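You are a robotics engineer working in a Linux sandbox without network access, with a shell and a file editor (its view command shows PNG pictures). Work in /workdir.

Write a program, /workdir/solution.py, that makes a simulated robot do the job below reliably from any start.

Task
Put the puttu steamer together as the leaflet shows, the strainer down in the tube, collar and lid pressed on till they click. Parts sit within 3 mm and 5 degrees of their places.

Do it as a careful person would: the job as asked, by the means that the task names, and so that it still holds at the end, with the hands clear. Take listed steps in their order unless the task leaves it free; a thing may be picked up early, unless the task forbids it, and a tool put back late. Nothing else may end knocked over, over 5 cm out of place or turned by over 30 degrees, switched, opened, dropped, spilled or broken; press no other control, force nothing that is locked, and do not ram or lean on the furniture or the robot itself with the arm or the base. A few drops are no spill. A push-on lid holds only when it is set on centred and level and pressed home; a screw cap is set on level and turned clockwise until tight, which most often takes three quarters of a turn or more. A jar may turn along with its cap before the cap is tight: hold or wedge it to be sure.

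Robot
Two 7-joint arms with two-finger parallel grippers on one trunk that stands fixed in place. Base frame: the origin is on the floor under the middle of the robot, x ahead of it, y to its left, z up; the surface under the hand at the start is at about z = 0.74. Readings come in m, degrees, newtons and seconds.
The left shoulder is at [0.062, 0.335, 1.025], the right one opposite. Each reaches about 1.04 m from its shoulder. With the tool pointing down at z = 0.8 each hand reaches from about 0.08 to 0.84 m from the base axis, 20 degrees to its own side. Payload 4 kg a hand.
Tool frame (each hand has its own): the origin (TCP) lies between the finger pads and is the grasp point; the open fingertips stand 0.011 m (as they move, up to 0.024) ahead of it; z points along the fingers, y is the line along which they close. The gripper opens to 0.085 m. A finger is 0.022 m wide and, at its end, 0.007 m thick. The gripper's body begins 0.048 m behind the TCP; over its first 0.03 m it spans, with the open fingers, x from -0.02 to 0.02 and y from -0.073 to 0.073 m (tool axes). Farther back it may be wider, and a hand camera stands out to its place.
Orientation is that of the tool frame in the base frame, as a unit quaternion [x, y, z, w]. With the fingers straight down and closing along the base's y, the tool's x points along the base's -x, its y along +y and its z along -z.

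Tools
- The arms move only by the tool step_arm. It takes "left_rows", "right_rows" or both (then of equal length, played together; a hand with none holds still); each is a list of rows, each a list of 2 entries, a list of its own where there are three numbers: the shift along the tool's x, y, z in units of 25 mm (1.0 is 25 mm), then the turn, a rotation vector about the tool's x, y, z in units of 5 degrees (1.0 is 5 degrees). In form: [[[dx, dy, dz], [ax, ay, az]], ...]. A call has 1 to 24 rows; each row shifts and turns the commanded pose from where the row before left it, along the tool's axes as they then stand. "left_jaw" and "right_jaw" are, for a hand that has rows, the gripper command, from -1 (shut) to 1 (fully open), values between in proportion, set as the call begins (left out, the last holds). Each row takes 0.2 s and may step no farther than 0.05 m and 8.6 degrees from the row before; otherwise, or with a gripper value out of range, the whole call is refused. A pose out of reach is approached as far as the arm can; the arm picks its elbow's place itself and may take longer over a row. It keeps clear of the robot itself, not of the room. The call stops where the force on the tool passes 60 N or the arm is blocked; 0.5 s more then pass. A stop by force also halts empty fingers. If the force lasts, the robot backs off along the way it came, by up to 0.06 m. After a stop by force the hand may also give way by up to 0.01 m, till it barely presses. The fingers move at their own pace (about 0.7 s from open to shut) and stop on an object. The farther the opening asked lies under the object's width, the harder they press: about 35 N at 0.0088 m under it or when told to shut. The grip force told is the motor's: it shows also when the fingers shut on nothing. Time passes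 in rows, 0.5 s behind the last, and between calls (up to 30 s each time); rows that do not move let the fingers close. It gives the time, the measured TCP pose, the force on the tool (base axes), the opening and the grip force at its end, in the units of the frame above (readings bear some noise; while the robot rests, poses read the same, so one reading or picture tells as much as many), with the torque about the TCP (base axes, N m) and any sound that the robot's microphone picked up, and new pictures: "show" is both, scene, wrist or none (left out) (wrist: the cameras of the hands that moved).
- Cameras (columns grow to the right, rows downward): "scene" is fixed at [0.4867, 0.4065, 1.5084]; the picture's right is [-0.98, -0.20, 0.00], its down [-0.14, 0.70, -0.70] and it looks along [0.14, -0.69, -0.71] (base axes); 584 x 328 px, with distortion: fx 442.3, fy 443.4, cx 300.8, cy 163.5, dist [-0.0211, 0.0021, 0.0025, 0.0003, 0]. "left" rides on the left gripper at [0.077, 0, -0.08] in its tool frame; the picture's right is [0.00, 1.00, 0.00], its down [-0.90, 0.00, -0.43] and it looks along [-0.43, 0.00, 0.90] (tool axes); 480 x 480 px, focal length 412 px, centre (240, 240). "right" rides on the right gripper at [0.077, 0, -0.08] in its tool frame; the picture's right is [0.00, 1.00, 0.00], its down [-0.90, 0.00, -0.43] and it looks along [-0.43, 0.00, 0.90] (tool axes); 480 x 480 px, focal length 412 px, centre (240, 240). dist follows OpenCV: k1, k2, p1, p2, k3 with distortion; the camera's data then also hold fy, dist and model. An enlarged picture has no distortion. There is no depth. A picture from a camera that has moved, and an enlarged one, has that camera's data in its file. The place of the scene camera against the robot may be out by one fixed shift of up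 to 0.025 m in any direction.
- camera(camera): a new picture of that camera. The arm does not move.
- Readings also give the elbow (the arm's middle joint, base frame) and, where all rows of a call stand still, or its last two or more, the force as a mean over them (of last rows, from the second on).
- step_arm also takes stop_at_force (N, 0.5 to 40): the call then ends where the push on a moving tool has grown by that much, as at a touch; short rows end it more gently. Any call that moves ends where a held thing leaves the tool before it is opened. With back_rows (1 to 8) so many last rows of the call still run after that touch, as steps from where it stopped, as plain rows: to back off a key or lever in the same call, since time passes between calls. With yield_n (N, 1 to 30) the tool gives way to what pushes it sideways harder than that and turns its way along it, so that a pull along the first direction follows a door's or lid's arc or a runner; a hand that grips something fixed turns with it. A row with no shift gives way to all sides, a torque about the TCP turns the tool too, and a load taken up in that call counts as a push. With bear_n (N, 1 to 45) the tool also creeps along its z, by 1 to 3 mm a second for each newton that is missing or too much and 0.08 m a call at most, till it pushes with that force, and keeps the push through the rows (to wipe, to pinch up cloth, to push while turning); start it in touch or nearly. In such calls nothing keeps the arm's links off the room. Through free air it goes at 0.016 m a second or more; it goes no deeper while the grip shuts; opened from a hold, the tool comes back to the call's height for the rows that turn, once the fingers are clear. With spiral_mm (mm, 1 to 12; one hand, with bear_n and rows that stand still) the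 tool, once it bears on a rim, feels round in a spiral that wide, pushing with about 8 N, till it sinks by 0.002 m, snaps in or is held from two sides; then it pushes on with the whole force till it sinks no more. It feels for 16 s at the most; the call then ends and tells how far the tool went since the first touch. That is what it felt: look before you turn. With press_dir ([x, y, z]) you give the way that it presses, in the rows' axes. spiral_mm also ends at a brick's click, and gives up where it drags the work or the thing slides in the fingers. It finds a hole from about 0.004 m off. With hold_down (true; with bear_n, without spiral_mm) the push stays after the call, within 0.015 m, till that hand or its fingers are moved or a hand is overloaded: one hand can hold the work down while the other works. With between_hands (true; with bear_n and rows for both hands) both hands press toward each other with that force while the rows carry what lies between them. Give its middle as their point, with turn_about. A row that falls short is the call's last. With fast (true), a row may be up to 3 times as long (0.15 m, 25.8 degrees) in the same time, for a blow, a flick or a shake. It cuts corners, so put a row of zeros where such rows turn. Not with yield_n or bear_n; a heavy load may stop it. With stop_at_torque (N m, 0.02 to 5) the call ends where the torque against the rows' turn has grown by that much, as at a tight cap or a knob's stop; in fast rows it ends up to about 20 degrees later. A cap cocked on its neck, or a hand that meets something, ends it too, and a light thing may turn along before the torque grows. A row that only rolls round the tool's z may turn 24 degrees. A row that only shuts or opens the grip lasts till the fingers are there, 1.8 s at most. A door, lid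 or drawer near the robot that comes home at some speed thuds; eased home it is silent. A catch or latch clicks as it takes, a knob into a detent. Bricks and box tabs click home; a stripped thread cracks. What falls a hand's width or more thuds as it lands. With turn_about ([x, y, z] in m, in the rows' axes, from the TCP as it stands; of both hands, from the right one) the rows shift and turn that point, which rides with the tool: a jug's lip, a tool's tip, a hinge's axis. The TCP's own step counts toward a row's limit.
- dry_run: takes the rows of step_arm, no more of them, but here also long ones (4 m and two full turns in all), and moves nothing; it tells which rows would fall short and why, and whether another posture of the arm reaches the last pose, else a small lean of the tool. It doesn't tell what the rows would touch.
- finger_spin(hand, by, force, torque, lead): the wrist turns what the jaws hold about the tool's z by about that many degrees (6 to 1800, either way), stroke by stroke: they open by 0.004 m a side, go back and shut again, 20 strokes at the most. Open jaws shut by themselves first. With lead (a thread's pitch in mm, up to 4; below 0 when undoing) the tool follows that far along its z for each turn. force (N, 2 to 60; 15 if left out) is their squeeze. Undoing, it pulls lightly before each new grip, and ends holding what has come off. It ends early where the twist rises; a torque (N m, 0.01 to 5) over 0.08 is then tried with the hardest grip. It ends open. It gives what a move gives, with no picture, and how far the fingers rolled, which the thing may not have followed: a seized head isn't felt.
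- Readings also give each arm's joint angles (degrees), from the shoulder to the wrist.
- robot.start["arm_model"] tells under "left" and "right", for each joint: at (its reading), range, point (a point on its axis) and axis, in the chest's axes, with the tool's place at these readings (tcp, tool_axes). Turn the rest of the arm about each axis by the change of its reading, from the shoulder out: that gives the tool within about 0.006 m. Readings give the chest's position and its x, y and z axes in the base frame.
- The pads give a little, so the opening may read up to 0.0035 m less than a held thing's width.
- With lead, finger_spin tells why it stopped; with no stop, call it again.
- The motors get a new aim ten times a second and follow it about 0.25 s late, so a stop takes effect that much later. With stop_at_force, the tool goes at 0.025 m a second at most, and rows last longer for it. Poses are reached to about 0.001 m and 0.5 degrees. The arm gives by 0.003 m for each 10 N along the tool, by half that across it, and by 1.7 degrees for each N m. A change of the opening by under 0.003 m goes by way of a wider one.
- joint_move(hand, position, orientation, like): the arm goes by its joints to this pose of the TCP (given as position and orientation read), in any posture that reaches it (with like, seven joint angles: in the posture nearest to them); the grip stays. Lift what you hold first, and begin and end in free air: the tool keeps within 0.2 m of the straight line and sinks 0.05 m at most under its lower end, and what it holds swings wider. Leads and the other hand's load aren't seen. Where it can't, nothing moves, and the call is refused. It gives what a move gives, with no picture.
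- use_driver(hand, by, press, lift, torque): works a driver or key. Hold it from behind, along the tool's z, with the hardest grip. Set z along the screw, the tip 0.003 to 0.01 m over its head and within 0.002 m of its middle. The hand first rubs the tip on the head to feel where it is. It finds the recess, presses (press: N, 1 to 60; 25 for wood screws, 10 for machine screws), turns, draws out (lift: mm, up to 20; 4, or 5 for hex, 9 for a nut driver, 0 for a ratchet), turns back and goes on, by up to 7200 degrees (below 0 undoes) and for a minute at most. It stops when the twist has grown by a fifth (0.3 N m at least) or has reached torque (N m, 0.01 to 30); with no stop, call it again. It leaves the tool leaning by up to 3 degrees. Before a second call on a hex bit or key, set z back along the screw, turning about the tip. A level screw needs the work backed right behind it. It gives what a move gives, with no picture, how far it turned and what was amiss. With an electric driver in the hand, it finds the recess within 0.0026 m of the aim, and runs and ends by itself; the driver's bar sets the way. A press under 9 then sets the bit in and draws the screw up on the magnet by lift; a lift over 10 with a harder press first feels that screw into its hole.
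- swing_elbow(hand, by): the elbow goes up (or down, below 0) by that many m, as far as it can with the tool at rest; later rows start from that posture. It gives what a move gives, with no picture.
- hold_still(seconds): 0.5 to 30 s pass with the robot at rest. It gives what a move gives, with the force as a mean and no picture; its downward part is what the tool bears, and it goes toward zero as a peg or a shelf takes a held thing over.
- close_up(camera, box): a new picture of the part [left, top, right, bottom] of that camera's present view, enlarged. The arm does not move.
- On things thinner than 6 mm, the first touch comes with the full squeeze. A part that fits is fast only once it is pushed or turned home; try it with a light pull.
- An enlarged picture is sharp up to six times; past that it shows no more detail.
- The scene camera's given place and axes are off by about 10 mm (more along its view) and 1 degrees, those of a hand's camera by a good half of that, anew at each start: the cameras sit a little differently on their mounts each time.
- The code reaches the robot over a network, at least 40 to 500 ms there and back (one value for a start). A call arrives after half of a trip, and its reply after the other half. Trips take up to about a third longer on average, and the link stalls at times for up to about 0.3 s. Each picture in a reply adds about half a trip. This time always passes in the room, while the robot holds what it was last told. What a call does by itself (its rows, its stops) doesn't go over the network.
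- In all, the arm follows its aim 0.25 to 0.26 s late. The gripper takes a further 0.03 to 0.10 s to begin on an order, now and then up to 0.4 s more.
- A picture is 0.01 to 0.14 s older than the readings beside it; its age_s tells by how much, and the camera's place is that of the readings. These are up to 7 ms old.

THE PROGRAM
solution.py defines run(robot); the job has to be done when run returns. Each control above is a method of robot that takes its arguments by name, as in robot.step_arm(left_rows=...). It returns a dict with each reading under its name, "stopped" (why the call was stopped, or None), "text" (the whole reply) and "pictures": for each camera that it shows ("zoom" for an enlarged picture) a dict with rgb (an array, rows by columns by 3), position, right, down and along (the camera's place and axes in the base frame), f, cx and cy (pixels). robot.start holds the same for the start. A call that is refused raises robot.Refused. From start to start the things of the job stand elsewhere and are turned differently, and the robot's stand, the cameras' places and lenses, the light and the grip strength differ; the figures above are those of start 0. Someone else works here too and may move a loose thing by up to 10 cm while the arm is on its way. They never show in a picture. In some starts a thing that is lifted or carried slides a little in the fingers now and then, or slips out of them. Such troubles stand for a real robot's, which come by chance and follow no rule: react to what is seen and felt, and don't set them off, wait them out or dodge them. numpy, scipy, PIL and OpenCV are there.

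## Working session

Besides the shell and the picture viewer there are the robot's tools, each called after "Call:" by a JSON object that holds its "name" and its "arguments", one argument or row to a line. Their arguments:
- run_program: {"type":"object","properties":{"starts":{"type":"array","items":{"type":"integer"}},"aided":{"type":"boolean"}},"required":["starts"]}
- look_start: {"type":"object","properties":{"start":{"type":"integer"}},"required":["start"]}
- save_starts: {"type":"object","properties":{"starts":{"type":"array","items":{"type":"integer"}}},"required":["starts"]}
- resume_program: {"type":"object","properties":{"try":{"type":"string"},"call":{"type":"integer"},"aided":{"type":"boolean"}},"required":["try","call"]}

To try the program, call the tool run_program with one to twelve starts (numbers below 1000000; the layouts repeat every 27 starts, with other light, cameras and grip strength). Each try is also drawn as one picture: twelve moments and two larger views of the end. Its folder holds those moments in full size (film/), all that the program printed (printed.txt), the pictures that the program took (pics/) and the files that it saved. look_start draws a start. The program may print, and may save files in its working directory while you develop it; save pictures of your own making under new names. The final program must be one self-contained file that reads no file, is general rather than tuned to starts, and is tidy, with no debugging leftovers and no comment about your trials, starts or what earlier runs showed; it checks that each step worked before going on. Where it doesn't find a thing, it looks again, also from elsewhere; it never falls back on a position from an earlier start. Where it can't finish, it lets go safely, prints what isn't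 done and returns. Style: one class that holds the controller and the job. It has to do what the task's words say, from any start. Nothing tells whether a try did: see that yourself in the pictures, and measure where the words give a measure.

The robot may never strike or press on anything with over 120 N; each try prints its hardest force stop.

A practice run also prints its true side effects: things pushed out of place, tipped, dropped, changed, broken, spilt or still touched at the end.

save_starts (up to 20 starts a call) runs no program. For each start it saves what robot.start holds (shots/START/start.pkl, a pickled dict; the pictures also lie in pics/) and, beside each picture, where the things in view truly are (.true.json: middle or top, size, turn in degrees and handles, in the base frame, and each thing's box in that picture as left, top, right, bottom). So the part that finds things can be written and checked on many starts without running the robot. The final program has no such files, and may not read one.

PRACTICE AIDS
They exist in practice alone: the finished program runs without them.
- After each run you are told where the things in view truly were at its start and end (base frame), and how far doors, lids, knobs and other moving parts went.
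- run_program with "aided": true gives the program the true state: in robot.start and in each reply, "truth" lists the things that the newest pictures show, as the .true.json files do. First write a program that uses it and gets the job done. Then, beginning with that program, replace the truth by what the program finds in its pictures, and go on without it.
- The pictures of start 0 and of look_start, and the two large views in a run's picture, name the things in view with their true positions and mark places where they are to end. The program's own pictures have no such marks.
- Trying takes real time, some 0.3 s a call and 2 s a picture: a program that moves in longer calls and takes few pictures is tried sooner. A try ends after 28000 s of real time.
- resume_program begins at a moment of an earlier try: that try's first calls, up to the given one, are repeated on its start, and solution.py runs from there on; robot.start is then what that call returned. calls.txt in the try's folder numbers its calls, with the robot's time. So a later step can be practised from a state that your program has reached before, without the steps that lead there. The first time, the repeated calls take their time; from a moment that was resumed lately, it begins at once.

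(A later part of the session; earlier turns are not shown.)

View /workdir/dev/v.png

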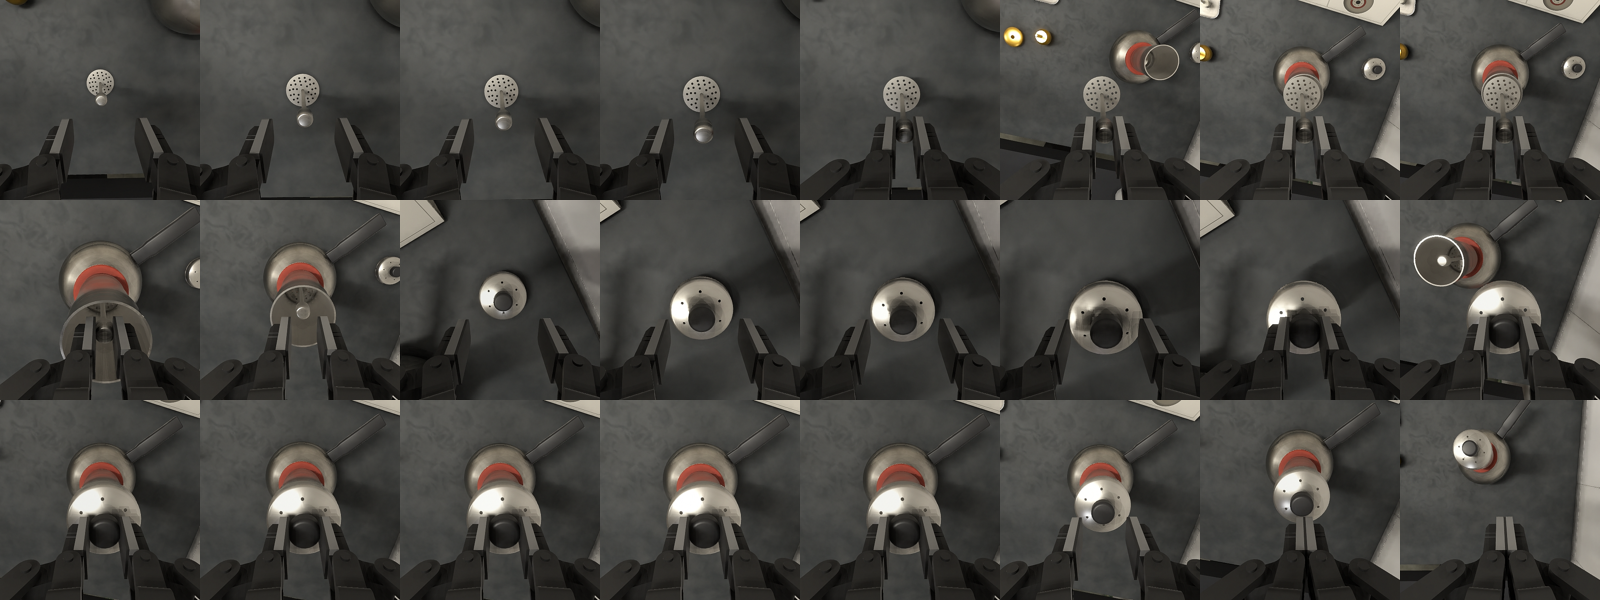

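View /workdir/runs/058_start186/film.png

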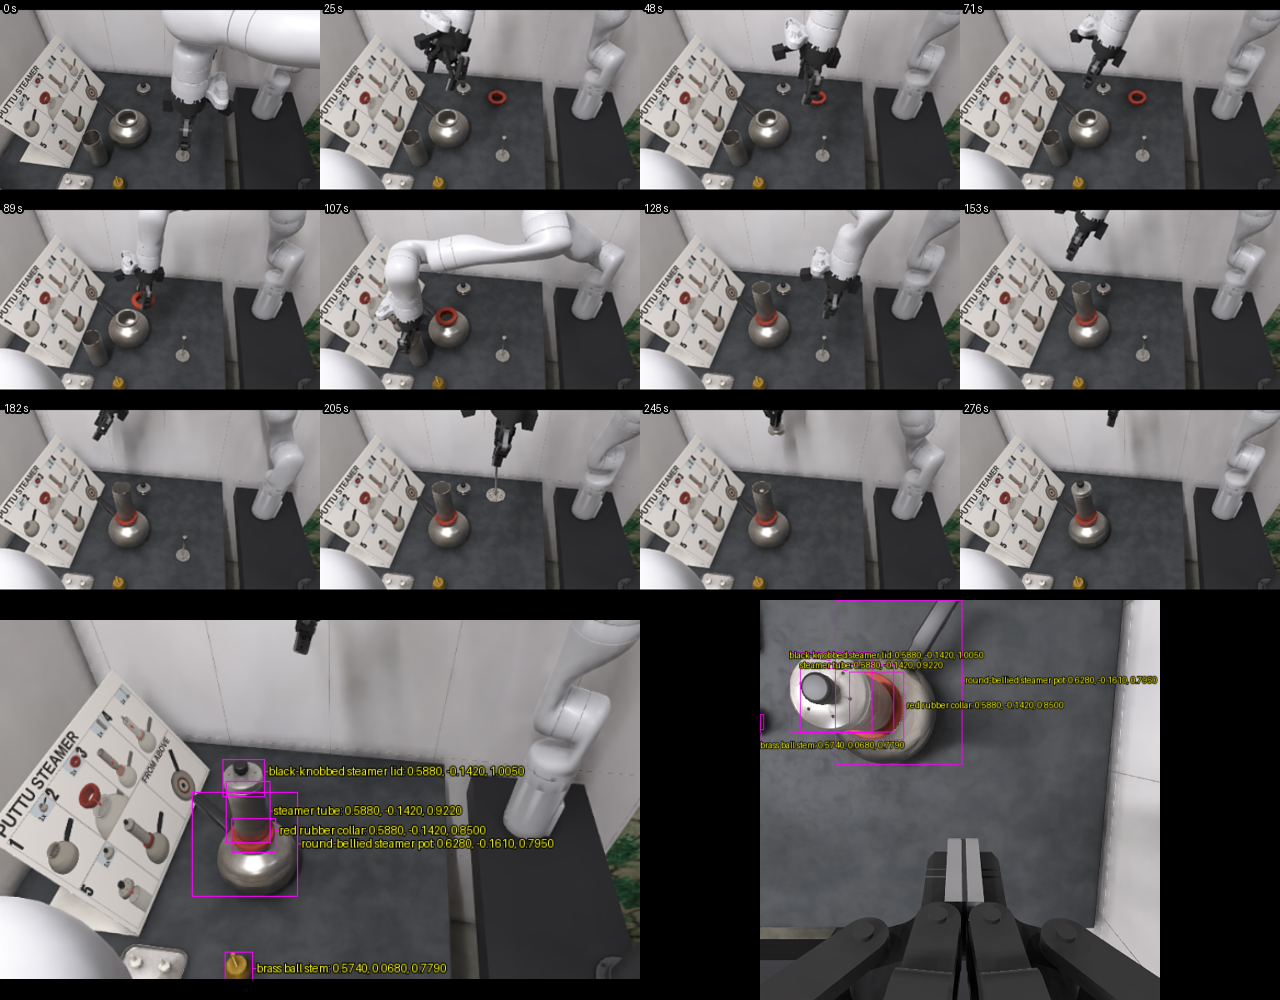

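Call:
{"name": "run_program", "arguments": {
  "starts": [195,196,197,198,199,200,201,202,203,204,205,206]
}}

```text
start 195: the program ran to its end; ended at 214 s after 88 calls; force stops 0; side effects: none; picture: runs/059_start195/film.png
truly, at the start (base frame, m): round-bellied steamer pot middle [0.635, -0.254, 0.795], turned -90.0 degrees; steamer tube middle [0.407, -0.35, 0.817], turned -149.0 degrees; long-stemmed strainer middle [0.711, -0.115, 0.801], turned -164.0 degrees; red rubber collar middle [0.533, -0.443, 0.752], turned 135.0 degrees; black-knobbed steamer lid middle [0.688, -0.44, 0.759], turned 132.0 degrees; brass ball stem middle [0.574, 0.018, 0.779], turned 90.0 degrees; flat brass ring middle [0.554, 0.108, 0.747], turned -90.0 degrees; cotton wick middle [0.699, 0.026, 0.761], turned -129.0 degrees; cotton wick middle [0.699, 0.074, 0.761], turned -176.0 degrees; tall vase stem middle [0.594, 0.198, 0.785], turned 90.0 degrees; cotton wick middle [0.699, 0.122, 0.761], turned 137.0 degrees; cotton wick middle [0.749, 0.026, 0.761], turned 59.0 degrees; cotton wick middle [0.749, 0.074, 0.761], turned 12.0 degrees; steel wick tray middle [0.724, 0.098, 0.744], turned -90.0 degrees; cotton wick middle [0.699, 0.17, 0.761], turned 90.0 degrees; cotton wick middle [0.749, 0.122, 0.761], turned -35.0 degrees
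truly, at the end (base frame, m): round-bellied steamer pot middle [0.635, -0.254, 0.795], turned -90.0 degrees; steamer tube middle [0.595, -0.235, 0.922], turned -138.0 degrees; long-stemmed strainer middle [0.595, -0.234, 0.927], turned -154.0 degrees; red rubber collar middle [0.595, -0.235, 0.85], turned 176.0 degrees; black-knobbed steamer lid middle [0.595, -0.235, 1.005], turned 177.0 degrees; tall vase stem middle [0.594, 0.198, 0.785], turned 90.0 degrees; brass lamp foot middle [0.654, 0.323, 0.778], turned 90.0 degrees; flat brass ring middle [0.554, 0.108, 0.747], turned -90.0 degrees; cotton wick middle [0.699, 0.17, 0.761], turned 90.0 degrees

start 196: the program ran to its end; ended at 288 s after 126 calls; force stops 0; side effects: none; picture: runs/059_start196/film.png
truly, at the start (base frame, m): round-bellied steamer pot middle [0.68, -0.244, 0.795], turned -100.0 degrees; steamer tube middle [0.717, -0.072, 0.817], turned 164.0 degrees; long-stemmed strainer middle [0.474, -0.123, 0.801], turned -18.0 degrees; red rubber collar middle [0.444, -0.319, 0.752], turned -170.0 degrees; black-knobbed steamer lid middle [0.663, -0.461, 0.759], turned 18.0 degrees; brass ball stem middle [0.624, 0.018, 0.779], turned 90.0 degrees; flat brass ring middle [0.604, 0.108, 0.747], turned -90.0 degrees; tall vase stem middle [0.644, 0.198, 0.785], turned 90.0 degrees
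truly, at the end (base frame, m): round-bellied steamer pot middle [0.68, -0.244, 0.795], turned -100.0 degrees; steamer tube middle [0.645, -0.219, 0.922], turned -180.0 degrees; long-stemmed strainer middle [0.645, -0.219, 0.927], turned 18.0 degrees; red rubber collar middle [0.644, -0.219, 0.85], turned -158.0 degrees; black-knobbed steamer lid middle [0.645, -0.219, 1.005], turned 34.0 degrees; pointed brass finial middle [0.579, 0.293, 0.772], turned 90.0 degrees; tall vase stem middle [0.644, 0.198, 0.785], turned 90.0 degrees; brass lamp foot middle [0.704, 0.323, 0.778], turned 90.0 degrees; flat brass ring middle [0.604, 0.108, 0.747], turned -90.0 degrees
the lid slipped out of the fingers

start 197: the program ran to its end; ended at 229 s after 90 calls; force stops 0; side effects: none; picture: runs/059_start197/film.png
truly, at the start (base frame, m): round-bellied steamer pot middle [0.655, -0.316, 0.795], turned -88.0 degrees; steamer tube middle [0.68, -0.135, 0.817], turned -143.0 degrees; long-stemmed strainer middle [0.588, -0.119, 0.801], turned 76.0 degrees; red rubber collar middle [0.491, -0.11, 0.752], turned 76.0 degrees; black-knobbed steamer lid middle [0.806, -0.479, 0.759], turned -74.0 degrees; brass ball stem middle [0.624, -0.032, 0.779], turned 90.0 degrees; flat brass ring middle [0.604, 0.058, 0.747], turned -90.0 degrees; tall vase stem middle [0.644, 0.148, 0.785], turned 90.0 degrees; cotton wick middle [0.749, 0.024, 0.761], turned -176.0 degrees; cotton wick middle [0.749, -0.024, 0.761], turned -129.0 degrees; cotton wick middle [0.749, 0.072, 0.761], turned 137.0 degrees; pointed brass finial middle [0.579, 0.243, 0.772], turned 90.0 degrees; cotton wick middle [0.749, 0.12, 0.761], turned 90.0 degrees; steel wick tray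 middle [0.774, 0.048, 0.744], turned -90.0 degrees; cotton wick middle [0.799, 0.024, 0.761], turned 12.0 degrees; cotton wick middle [0.799, -0.024, 0.761], turned 59.0 degrees
truly, at the end (base frame, m): round-bellied steamer pot middle [0.655, -0.316, 0.795], turned -88.0 degrees; steamer tube middle [0.616, -0.298, 0.922], turned -140.0 degrees; long-stemmed strainer middle [0.616, -0.297, 0.927], turned 80.0 degrees; red rubber collar middle [0.616, -0.298, 0.85], turned 50.0 degrees; black-knobbed steamer lid middle [0.616, -0.298, 1.005], turned -56.0 degrees; pointed brass finial middle [0.579, 0.243, 0.772], turned 90.0 degrees; brass lamp foot middle [0.704, 0.273, 0.778], turned 90.0 degrees; tall vase stem middle [0.644, 0.148, 0.785], turned 90.0 degrees

start 198: the program ran to its end; ended at 198 s after 85 calls; force stops 0; side effects: none; picture: runs/059_start198/film.png
truly, at the start (base frame, m): round-bellied steamer pot middle [0.639, -0.202, 0.795], turned -89.0 degrees; steamer tube middle [0.611, -0.043, 0.817], turned -154.0 degrees; long-stemmed strainer middle [0.466, -0.096, 0.801], turned 38.0 degrees; red rubber collar middle [0.343, -0.263, 0.752], turned 78.0 degrees; black-knobbed steamer lid middle [0.573, -0.375, 0.759], turned -152.0 degrees; brass ball stem middle [0.574, 0.068, 0.779], turned 90.0 degrees; flat brass ring middle [0.554, 0.158, 0.747], turned -90.0 degrees; tall vase stem middle [0.594, 0.248, 0.785], turned 90.0 degrees; cotton wick middle [0.699, 0.076, 0.761], turned -129.0 degrees; cotton wick middle [0.699, 0.124, 0.761], turned -176.0 degrees
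truly, at the end (base frame, m): round-bellied steamer pot middle [0.639, -0.202, 0.795], turned -89.0 degrees; steamer tube middle [0.599, -0.183, 0.922], turned -138.0 degrees; long-stemmed strainer middle [0.598, -0.182, 0.927], turned 53.0 degrees; red rubber collar middle [0.599, -0.184, 0.85], turned -147.0 degrees; black-knobbed steamer lid middle [0.599, -0.183, 1.005], turned -122.0 degrees; tall vase stem middle [0.594, 0.248, 0.785], turned 90.0 degrees; brass lamp foot middle [0.654, 0.373, 0.778], turned 90.0 degrees; flat brass ring middle [0.554, 0.158, 0.747], turned -90.0 degrees; cotton wick middle [0.699, 0.22, 0.761], turned 90.0 degrees; cotton wick middle [0.699, 0.172, 0.761], turned 137.0 degrees; brass ball stem middle [0.574, 0.068, 0.779], turned 90.0 degrees; cotton wick middle [0.749, 0.22, 0.761], turned -82.0 degrees

start 199: the program ran to its end; ended at 234 s after 85 calls; force stops 0; side effects: none; picture: runs/059_start199/film.png
truly, at the start (base frame, m): round-bellied steamer pot middle [0.625, -0.197, 0.795], turned -92.0 degrees; steamer tube middle [0.66, -0.037, 0.817], turned 129.0 degrees; long-stemmed strainer middle [0.335, -0.125, 0.801], turned -20.0 degrees; red rubber collar middle [0.516, -0.393, 0.752], turned 132.0 degrees; black-knobbed steamer lid middle [0.432, -0.259, 0.759], turned 20.0 degrees; brass ball stem middle [0.574, 0.068, 0.779], turned 90.0 degrees; flat brass ring middle [0.554, 0.158, 0.747], turned -90.0 degrees
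truly, at the end (base frame, m): round-bellied steamer pot middle [0.624, -0.197, 0.795], turned -92.0 degrees; steamer tube middle [0.586, -0.177, 0.922], turned 145.0 degrees; long-stemmed strainer middle [0.586, -0.176, 0.927], turned -4.0 degrees; red rubber collar middle [0.586, -0.176, 0.85], turned 178.0 degrees; black-knobbed steamer lid middle [0.586, -0.177, 1.005], turned 36.0 degrees; tall vase stem middle [0.594, 0.248, 0.785], turned 90.0 degrees; brass lamp foot middle [0.654, 0.373, 0.778], turned 90.0 degrees; flat brass ring middle [0.554, 0.158, 0.747], turned -90.0 degrees; cotton wick middle [0.699, 0.22, 0.761], turned 90.0 degrees; cotton wick middle [0.699, 0.172, 0.761], turned 137.0 degrees; brass ball stem middle [0.574, 0.068, 0.779], turned 90.0 degrees; cotton wick middle [0.749, 0.22, 0.761], turned -82.0 degrees

start 200: the program ran to its end; ended at 205 s after 92 calls; force stops 0; side effects: none; picture: runs/059_start200/film.png
truly, at the start (base frame, m): round-bellied steamer pot middle [0.598, -0.194, 0.795], turned -86.0 degrees; steamer tube middle [0.407, -0.004, 0.817], turned 144.0 degrees; long-stemmed strainer middle [0.584, -0.025, 0.801], turned -85.0 degrees; red rubber collar middle [0.4, -0.37, 0.752], turned 12.0 degrees; black-knobbed steamer lid middle [0.623, -0.377, 0.759], turned 100.0 degrees; brass ball stem middle [0.574, 0.068, 0.779], turned 90.0 degrees; flat brass ring middle [0.554, 0.158, 0.747], turned -90.0 degrees; tall vase stem middle [0.594, 0.248, 0.785], turned 90.0 degrees; cotton wick middle [0.699, 0.076, 0.761], turned -129.0 degrees; cotton wick middle [0.699, 0.124, 0.761], turned -176.0 degrees; cotton wick middle [0.699, 0.172, 0.761], turned 137.0 degrees; cotton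 wick middle [0.749, 0.076, 0.761], turned 59.0 degrees; cotton wick middle [0.749, 0.124, 0.761], turned 12.0 degrees; steel wick tray middle [0.724, 0.148, 0.744], turned -90.0 degrees; cotton wick middle [0.699, 0.22, 0.761], turned 90.0 degrees; cotton wick middle [0.749, 0.172, 0.761], turned -35.0 degrees
truly, at the end (base frame, m): round-bellied steamer pot middle [0.598, -0.194, 0.795], turned -86.0 degrees; steamer tube middle [0.557, -0.178, 0.922], turned 163.0 degrees; long-stemmed strainer middle [0.557, -0.177, 0.927], turned -67.0 degrees; red rubber collar middle [0.557, -0.178, 0.85], turned 104.0 degrees; black-knobbed steamer lid middle [0.557, -0.178, 1.005], turned 133.0 degrees; tall vase stem middle [0.594, 0.248, 0.785], turned 90.0 degrees; brass lamp foot middle [0.654, 0.373, 0.778], turned 90.0 degrees; flat brass ring middle [0.554, 0.158, 0.747], turned -90.0 degrees; cotton wick middle [0.699, 0.22, 0.761], turned 90.0 degrees; cotton wick middle [0.699, 0.172, 0.761], turned 137.0 degrees; brass ball stem middle [0.574, 0.068, 0.779], turned 90.0 degrees; cotton wick middle [0.749, 0.22, 0.761], turned -82.0 degrees

start 201: the program ran to its end; ended at 230 s after 86 calls; force stops 0; side effects: none; picture: runs/059_start201/film.png
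truly, at the start (base frame, m): round-bellied steamer pot middle [0.623, -0.2, 0.795], turned -86.0 degrees; steamer tube middle [0.691, -0.056, 0.817], turned 89.0 degrees; long-stemmed strainer middle [0.561, -0.026, 0.801], turned -54.0 degrees; red rubber collar middle [0.369, -0.269, 0.752], turned -126.0 degrees; black-knobbed steamer lid middle [0.4, -0.125, 0.759], turned 139.0 degrees; brass ball stem middle [0.574, 0.068, 0.779], turned 90.0 degrees; cotton wick middle [0.699, 0.076, 0.761], turned -129.0 degrees; flat brass ring middle [0.554, 0.158, 0.747], turned -90.0 degrees; cotton wick middle [0.699, 0.124, 0.761], turned -176.0 degrees; cotton wick middle [0.749, 0.076, 0.761], turned 59.0 degrees; cotton wick middle [0.699, 0.172, 0.761], turned 137.0 degrees; cotton wick middle [0.749, 0.124, 0.761], turned 12.0 degrees; tall vase stem middle [0.594, 0.248, 0.785], turned 90.0 degrees; steel wick tray middle [0.724, 0.148, 0.744], turned -90.0 degrees; cotton wick middle [0.749, 0.172, 0.761], turned -35.0 degrees; cotton wick middle [0.699, 0.22, 0.761], turned 90.0 degrees
truly, at the end (base frame, m): round-bellied steamer pot middle [0.623, -0.201, 0.795], turned -86.0 degrees; steamer tube middle [0.582, -0.184, 0.922], turned 105.0 degrees; long-stemmed strainer middle [0.582, -0.185, 0.927], turned -38.0 degrees; red rubber collar middle [0.583, -0.184, 0.85], turned -21.0 degrees; black-knobbed steamer lid middle [0.582, -0.184, 1.005], turned 155.0 degrees; pointed brass finial middle [0.529, 0.343, 0.772], turned 90.0 degrees; tall vase stem middle [0.594, 0.248, 0.785], turned 90.0 degrees; brass bell collar middle [0.544, 0.503, 0.75], turned -90.0 degrees; brass lamp foot middle [0.654, 0.373, 0.778], turned 90.0 degrees; flat brass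 ring middle [0.554, 0.158, 0.747], turned -90.0 degrees; cotton wick middle [0.699, 0.22, 0.761], turned 90.0 degrees; cotton wick middle [0.699, 0.172, 0.761], turned 137.0 degrees; brass ball stem middle [0.574, 0.068, 0.779], turned 90.0 degrees; cotton wick middle [0.749, 0.22, 0.761], turned -82.0 degrees

start 202: the program ran to its end; ended at 188 s after 86 calls; force stops 0; side effects: none; picture: runs/059_start202/film.png
truly, at the start (base frame, m): round-bellied steamer pot middle [0.592, -0.164, 0.795], turned -180.0 degrees; steamer tube middle [0.407, -0.079, 0.817], turned -86.0 degrees; long-stemmed strainer middle [0.529, 0.004, 0.801], turned 1.0 degrees; red rubber collar middle [0.406, -0.307, 0.752], turned 47.0 degrees; black-knobbed steamer lid middle [0.622, -0.348, 0.759], turned 84.0 degrees; brass ball stem middle [0.574, 0.068, 0.779], turned 90.0 degrees; flat brass ring middle [0.554, 0.158, 0.747], turned -90.0 degrees; cotton wick middle [0.699, 0.076, 0.761], turned -129.0 degrees; cotton wick middle [0.699, 0.124, 0.761], turned -176.0 degrees; tall vase stem middle [0.594, 0.248, 0.785], turned 90.0 degrees; cotton wick middle [0.699, 0.172, 0.761], turned 137.0 degrees; cotton wick middle [0.749, 0.076, 0.761], turned 59.0 degrees; cotton wick middle [0.749, 0.124, 0.761], turned 12.0 degrees; steel wick tray middle [0.724, 0.148, 0.744], turned -90.0 degrees; cotton wick middle [0.699, 0.22, 0.761], turned 90.0 degrees; cotton wick middle [0.749, 0.172, 0.761], turned -35.0 degrees
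truly, at the end (base frame, m): round-bellied steamer pot middle [0.592, -0.163, 0.795], turned -180.0 degrees; steamer tube middle [0.61, -0.124, 0.922], turned -64.0 degrees; long-stemmed strainer middle [0.61, -0.123, 0.927], turned 22.0 degrees; red rubber collar middle [0.61, -0.124, 0.85], turned 128.0 degrees; black-knobbed steamer lid middle [0.61, -0.124, 1.005], turned 105.0 degrees; tall vase stem middle [0.594, 0.248, 0.785], turned 90.0 degrees; flat brass ring middle [0.554, 0.158, 0.747], turned -90.0 degrees; cotton wick middle [0.699, 0.22, 0.761], turned 90.0 degrees; cotton wick middle [0.699, 0.172, 0.761], turned 137.0 degrees; brass ball stem middle [0.574, 0.068, 0.779], turned 90.0 degrees; cotton wick middle [0.749, 0.22, 0.761], turned -82.0 degrees

start 203: the program ran to its end; ended at 222 s after 78 calls; force stops 0; side effects: none; picture: runs/059_start203/film.png
truly, at the start (base frame, m): round-bellied steamer pot middle [0.719, -0.188, 0.795], turned -94.0 degrees; steamer tube middle [0.729, -0.016, 0.817], turned -37.0 degrees; long-stemmed strainer middle [0.585, -0.008, 0.801], turned -41.0 degrees; red rubber collar middle [0.461, -0.187, 0.752], turned -52.0 degrees; black-knobbed steamer lid middle [0.607, -0.416, 0.759], turned -90.0 degrees; brass ball stem middle [0.674, 0.068, 0.779], turned 90.0 degrees; flat brass ring middle [0.654, 0.158, 0.747], turned -90.0 degrees; tall vase stem middle [0.694, 0.248, 0.785], turned 90.0 degrees
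truly, at the end (base frame, m): round-bellied steamer pot middle [0.719, -0.188, 0.795], turned -94.0 degrees; steamer tube middle [0.681, -0.166, 0.922], turned -37.0 degrees; long-stemmed strainer middle [0.681, -0.166, 0.927], turned -34.0 degrees; red rubber collar middle [0.681, -0.166, 0.85], turned -38.0 degrees; black-knobbed steamer lid middle [0.681, -0.166, 1.005], turned -46.0 degrees; pointed brass finial middle [0.629, 0.343, 0.772], turned 90.0 degrees; tall vase stem middle [0.694, 0.248, 0.785], turned 90.0 degrees; brass lamp foot middle [0.754, 0.373, 0.778], turned 90.0 degrees; flat brass ring middle [0.654, 0.158, 0.747], turned -90.0 degrees
the strainer slipped out of the fingers

start 204: the program ran to its end; ended at 197 s after 86 calls; force stops 0; side effects: none; picture: runs/059_start204/film.png
truly, at the start (base frame, m): round-bellied steamer pot middle [0.602, -0.181, 0.795], turned -90.0 degrees; steamer tube middle [0.631, -0.024, 0.817], turned 166.0 degrees; long-stemmed strainer middle [0.398, -0.036, 0.801], turned -149.0 degrees; red rubber collar middle [0.669, -0.358, 0.752], turned -61.0 degrees; black-knobbed steamer lid middle [0.44, -0.396, 0.759], turned 63.0 degrees; brass ball stem middle [0.574, 0.068, 0.779], turned 90.0 degrees; flat brass ring middle [0.554, 0.158, 0.747], turned -90.0 degrees; tall vase stem middle [0.594, 0.248, 0.785], turned 90.0 degrees; cotton wick middle [0.699, 0.076, 0.761], turned -129.0 degrees; cotton wick middle [0.699, 0.124, 0.761], turned -176.0 degrees; cotton wick middle [0.699, 0.172, 0.761], turned 137.0 degrees; cotton wick middle [0.749, 0.076, 0.761], turned 59.0 degrees; steel wick tray middle [0.724, 0.148, 0.744], turned -90.0 degrees; cotton wick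 middle [0.699, 0.22, 0.761], turned 90.0 degrees; cotton wick middle [0.749, 0.124, 0.761], turned 12.0 degrees; cotton wick middle [0.749, 0.172, 0.761], turned -35.0 degrees
truly, at the end (base frame, m): round-bellied steamer pot middle [0.601, -0.181, 0.795], turned -89.0 degrees; steamer tube middle [0.561, -0.162, 0.922], turned -175.0 degrees; long-stemmed strainer middle [0.561, -0.162, 0.927], turned -130.0 degrees; red rubber collar middle [0.561, -0.162, 0.85], turned -42.0 degrees; black-knobbed steamer lid middle [0.561, -0.162, 1.005], turned 112.0 degrees; pointed brass finial middle [0.529, 0.343, 0.772], turned 90.0 degrees; tall vase stem middle [0.594, 0.248, 0.785], turned 90.0 degrees; brass bell collar middle [0.544, 0.503, 0.75], turned -90.0 degrees; brass lamp foot middle [0.654, 0.373, 0.778], turned 90.0 degrees; flat brass ring middle [0.554, 0.158, 0.747], turned -90.0 degrees; cotton wick middle [0.699, 0.22, 0.761], turned 90.0 degrees; cotton wick middle [0.699, 0.172, 0.761], turned 137.0 degrees; brass ball stem middle [0.574, 0.068, 0.779], turned 90.0 degrees; cotton wick middle [0.749, 0.22, 0.761], turned -82.0 degrees

start 205: the program ran to its end; ended at 211 s after 89 calls; force stops 0; side effects: none; picture: runs/059_start205/film.png
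truly, at the start (base frame, m): round-bellied steamer pot middle [0.608, -0.241, 0.795], turned -90.0 degrees; steamer tube middle [0.569, -0.092, 0.817], turned 40.0 degrees; long-stemmed strainer middle [0.483, 0.0, 0.801], turned 120.0 degrees; red rubber collar middle [0.391, -0.245, 0.752], turned 70.0 degrees; black-knobbed steamer lid middle [0.489, -0.446, 0.759], turned -41.0 degrees; brass ball stem middle [0.574, 0.018, 0.779], turned 90.0 degrees; flat brass ring middle [0.554, 0.108, 0.747], turned -90.0 degrees; tall vase stem middle [0.594, 0.198, 0.785], turned 90.0 degrees; cotton wick middle [0.699, 0.026, 0.761], turned -129.0 degrees; cotton wick middle [0.699, 0.074, 0.761], turned -176.0 degrees; cotton wick middle [0.699, 0.122, 0.761], turned 137.0 degrees
truly, at the end (base frame, m): round-bellied steamer pot middle [0.607, -0.241, 0.795], turned -90.0 degrees; steamer tube middle [0.567, -0.222, 0.922], turned 52.0 degrees; long-stemmed strainer middle [0.567, -0.221, 0.927], turned 132.0 degrees; red rubber collar middle [0.567, -0.222, 0.85], turned 142.0 degrees; black-knobbed steamer lid middle [0.567, -0.222, 1.005], turned 2.0 degrees; tall vase stem middle [0.594, 0.198, 0.785], turned 90.0 degrees; brass lamp foot middle [0.654, 0.323, 0.778], turned 90.0 degrees; flat brass ring middle [0.554, 0.108, 0.747], turned -90.0 degrees; cotton wick middle [0.699, 0.17, 0.761], turned 90.0 degrees

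start 206: the program ran to its end; ended at 380 s after 167 calls; force stops 0; side effects: none; picture: runs/059_start206/film.png
truly, at the start (base frame, m): round-bellied steamer pot middle [0.608, -0.191, 0.795], turned -90.0 degrees; steamer tube middle [0.618, -0.035, 0.817], turned 29.0 degrees; long-stemmed strainer middle [0.395, -0.098, 0.801], turned 7.0 degrees; red rubber collar middle [0.491, -0.347, 0.752], turned 95.0 degrees; black-knobbed steamer lid middle [0.613, -0.359, 0.759], turned 178.0 degrees; brass ball stem middle [0.574, 0.068, 0.779], turned 90.0 degrees; flat brass ring middle [0.554, 0.158, 0.747], turned -90.0 degrees; tall vase stem middle [0.594, 0.248, 0.785], turned 90.0 degrees
truly, at the end (base frame, m): round-bellied steamer pot middle [0.608, -0.191, 0.795], turned -90.0 degrees; steamer tube middle [0.569, -0.172, 0.922], turned 49.0 degrees; long-stemmed strainer middle [0.569, -0.172, 0.927], turned 83.0 degrees; red rubber collar middle [0.569, -0.172, 0.85], turned 8.0 degrees; black-knobbed steamer lid middle [0.569, -0.172, 1.005], turned -168.0 degrees; tall vase stem middle [0.594, 0.248, 0.785], turned 90.0 degrees; flat brass ring middle [0.554, 0.158, 0.747], turned -90.0 degrees; cotton wick middle [0.699, 0.172, 0.761], turned 137.0 degrees; brass ball stem middle [0.574, 0.068, 0.779], turned 90.0 degrees; cotton wick middle [0.749, 0.22, 0.761], turned -82.0 degrees
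the collar slipped out of the fingers
the strainer slipped out of the fingers
```

View /workdir/runs/059_start206/film.png

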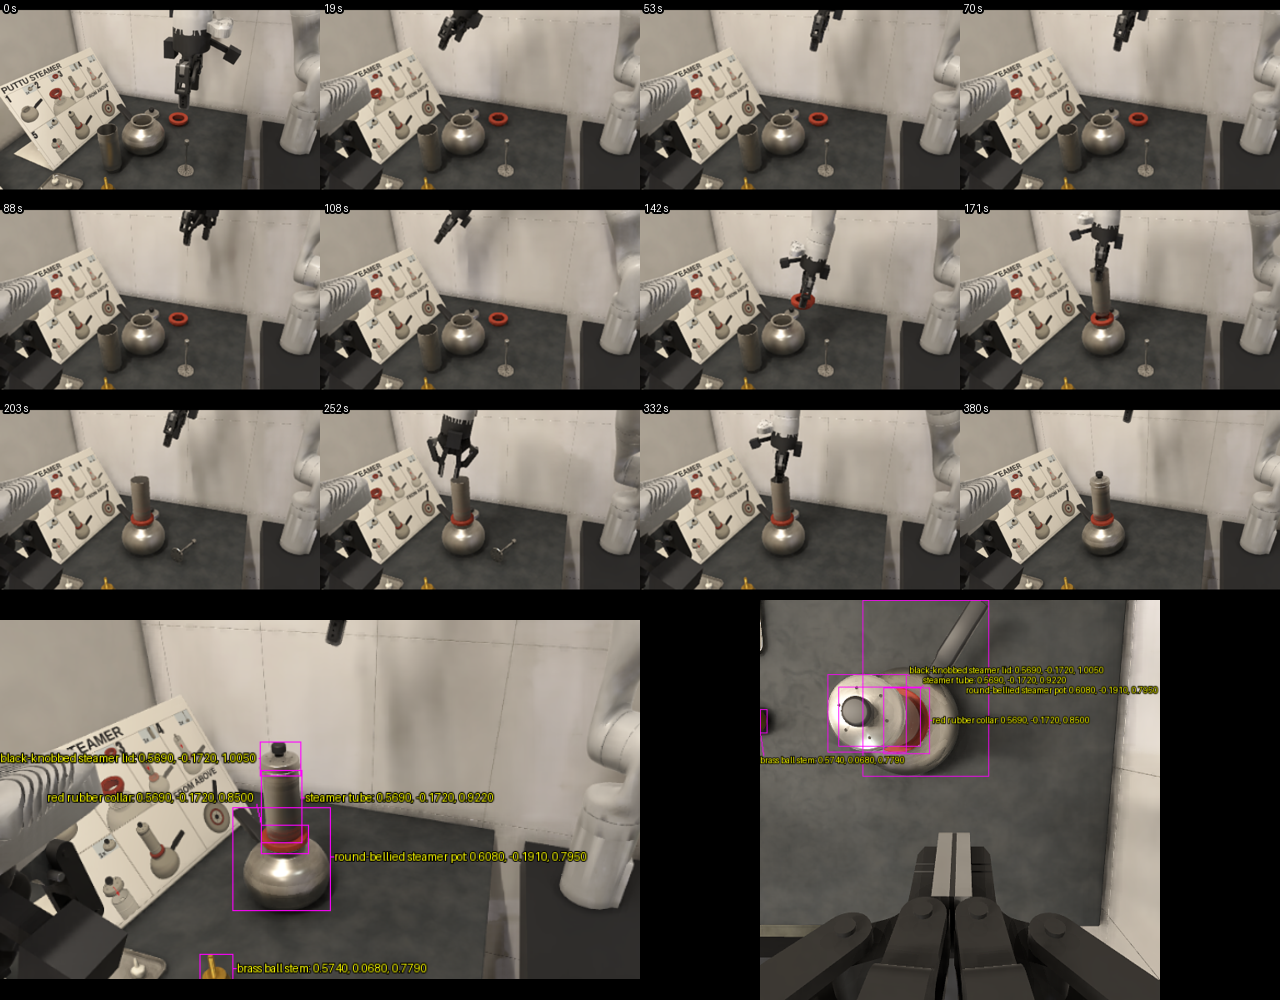

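```bash
cd /workdir && cmp solution.py runs/059_start206/solution.py && cmp solution.py runs/058_start183/solution.py && echo "same file in both batches"; python3 -m py_compile solution.py && echo compiles; awk 'length>120' solution.py | wc -l; grep -nE "\bopen\(|pickle|truth|time\.sleep|^import|^from|^class|^def run|print\(" solution.py; grep -H . runs/05[89]_start*/printed.txt
```

```text
same file in both batches
compiles
0
7:from itertools import product
9:import cv2
10:import numpy as np
11:from scipy.spatial.distance import cdist
12:from scipy.spatial.transform import Rotation
74:class Setback(Exception):
447:class SteamerAssembler:
1361:                print(setback)
1375:                print(setback)
1403:            print(setback)
1408:                print(setback)
1410:            print("not done:", ", ".join(STEPS[len(self.done):]))
1413:def run(robot):
runs/058_start186/printed.txt:the strainer slipped out of the fingers
runs/059_start196/printed.txt:the lid slipped out of the fingers
runs/059_start203/printed.txt:the strainer slipped out of the fingers
runs/059_start206/printed.txt:the collar slipped out of the fingers
runs/059_start206/printed.txt:the strainer slipped out of the fingers
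```

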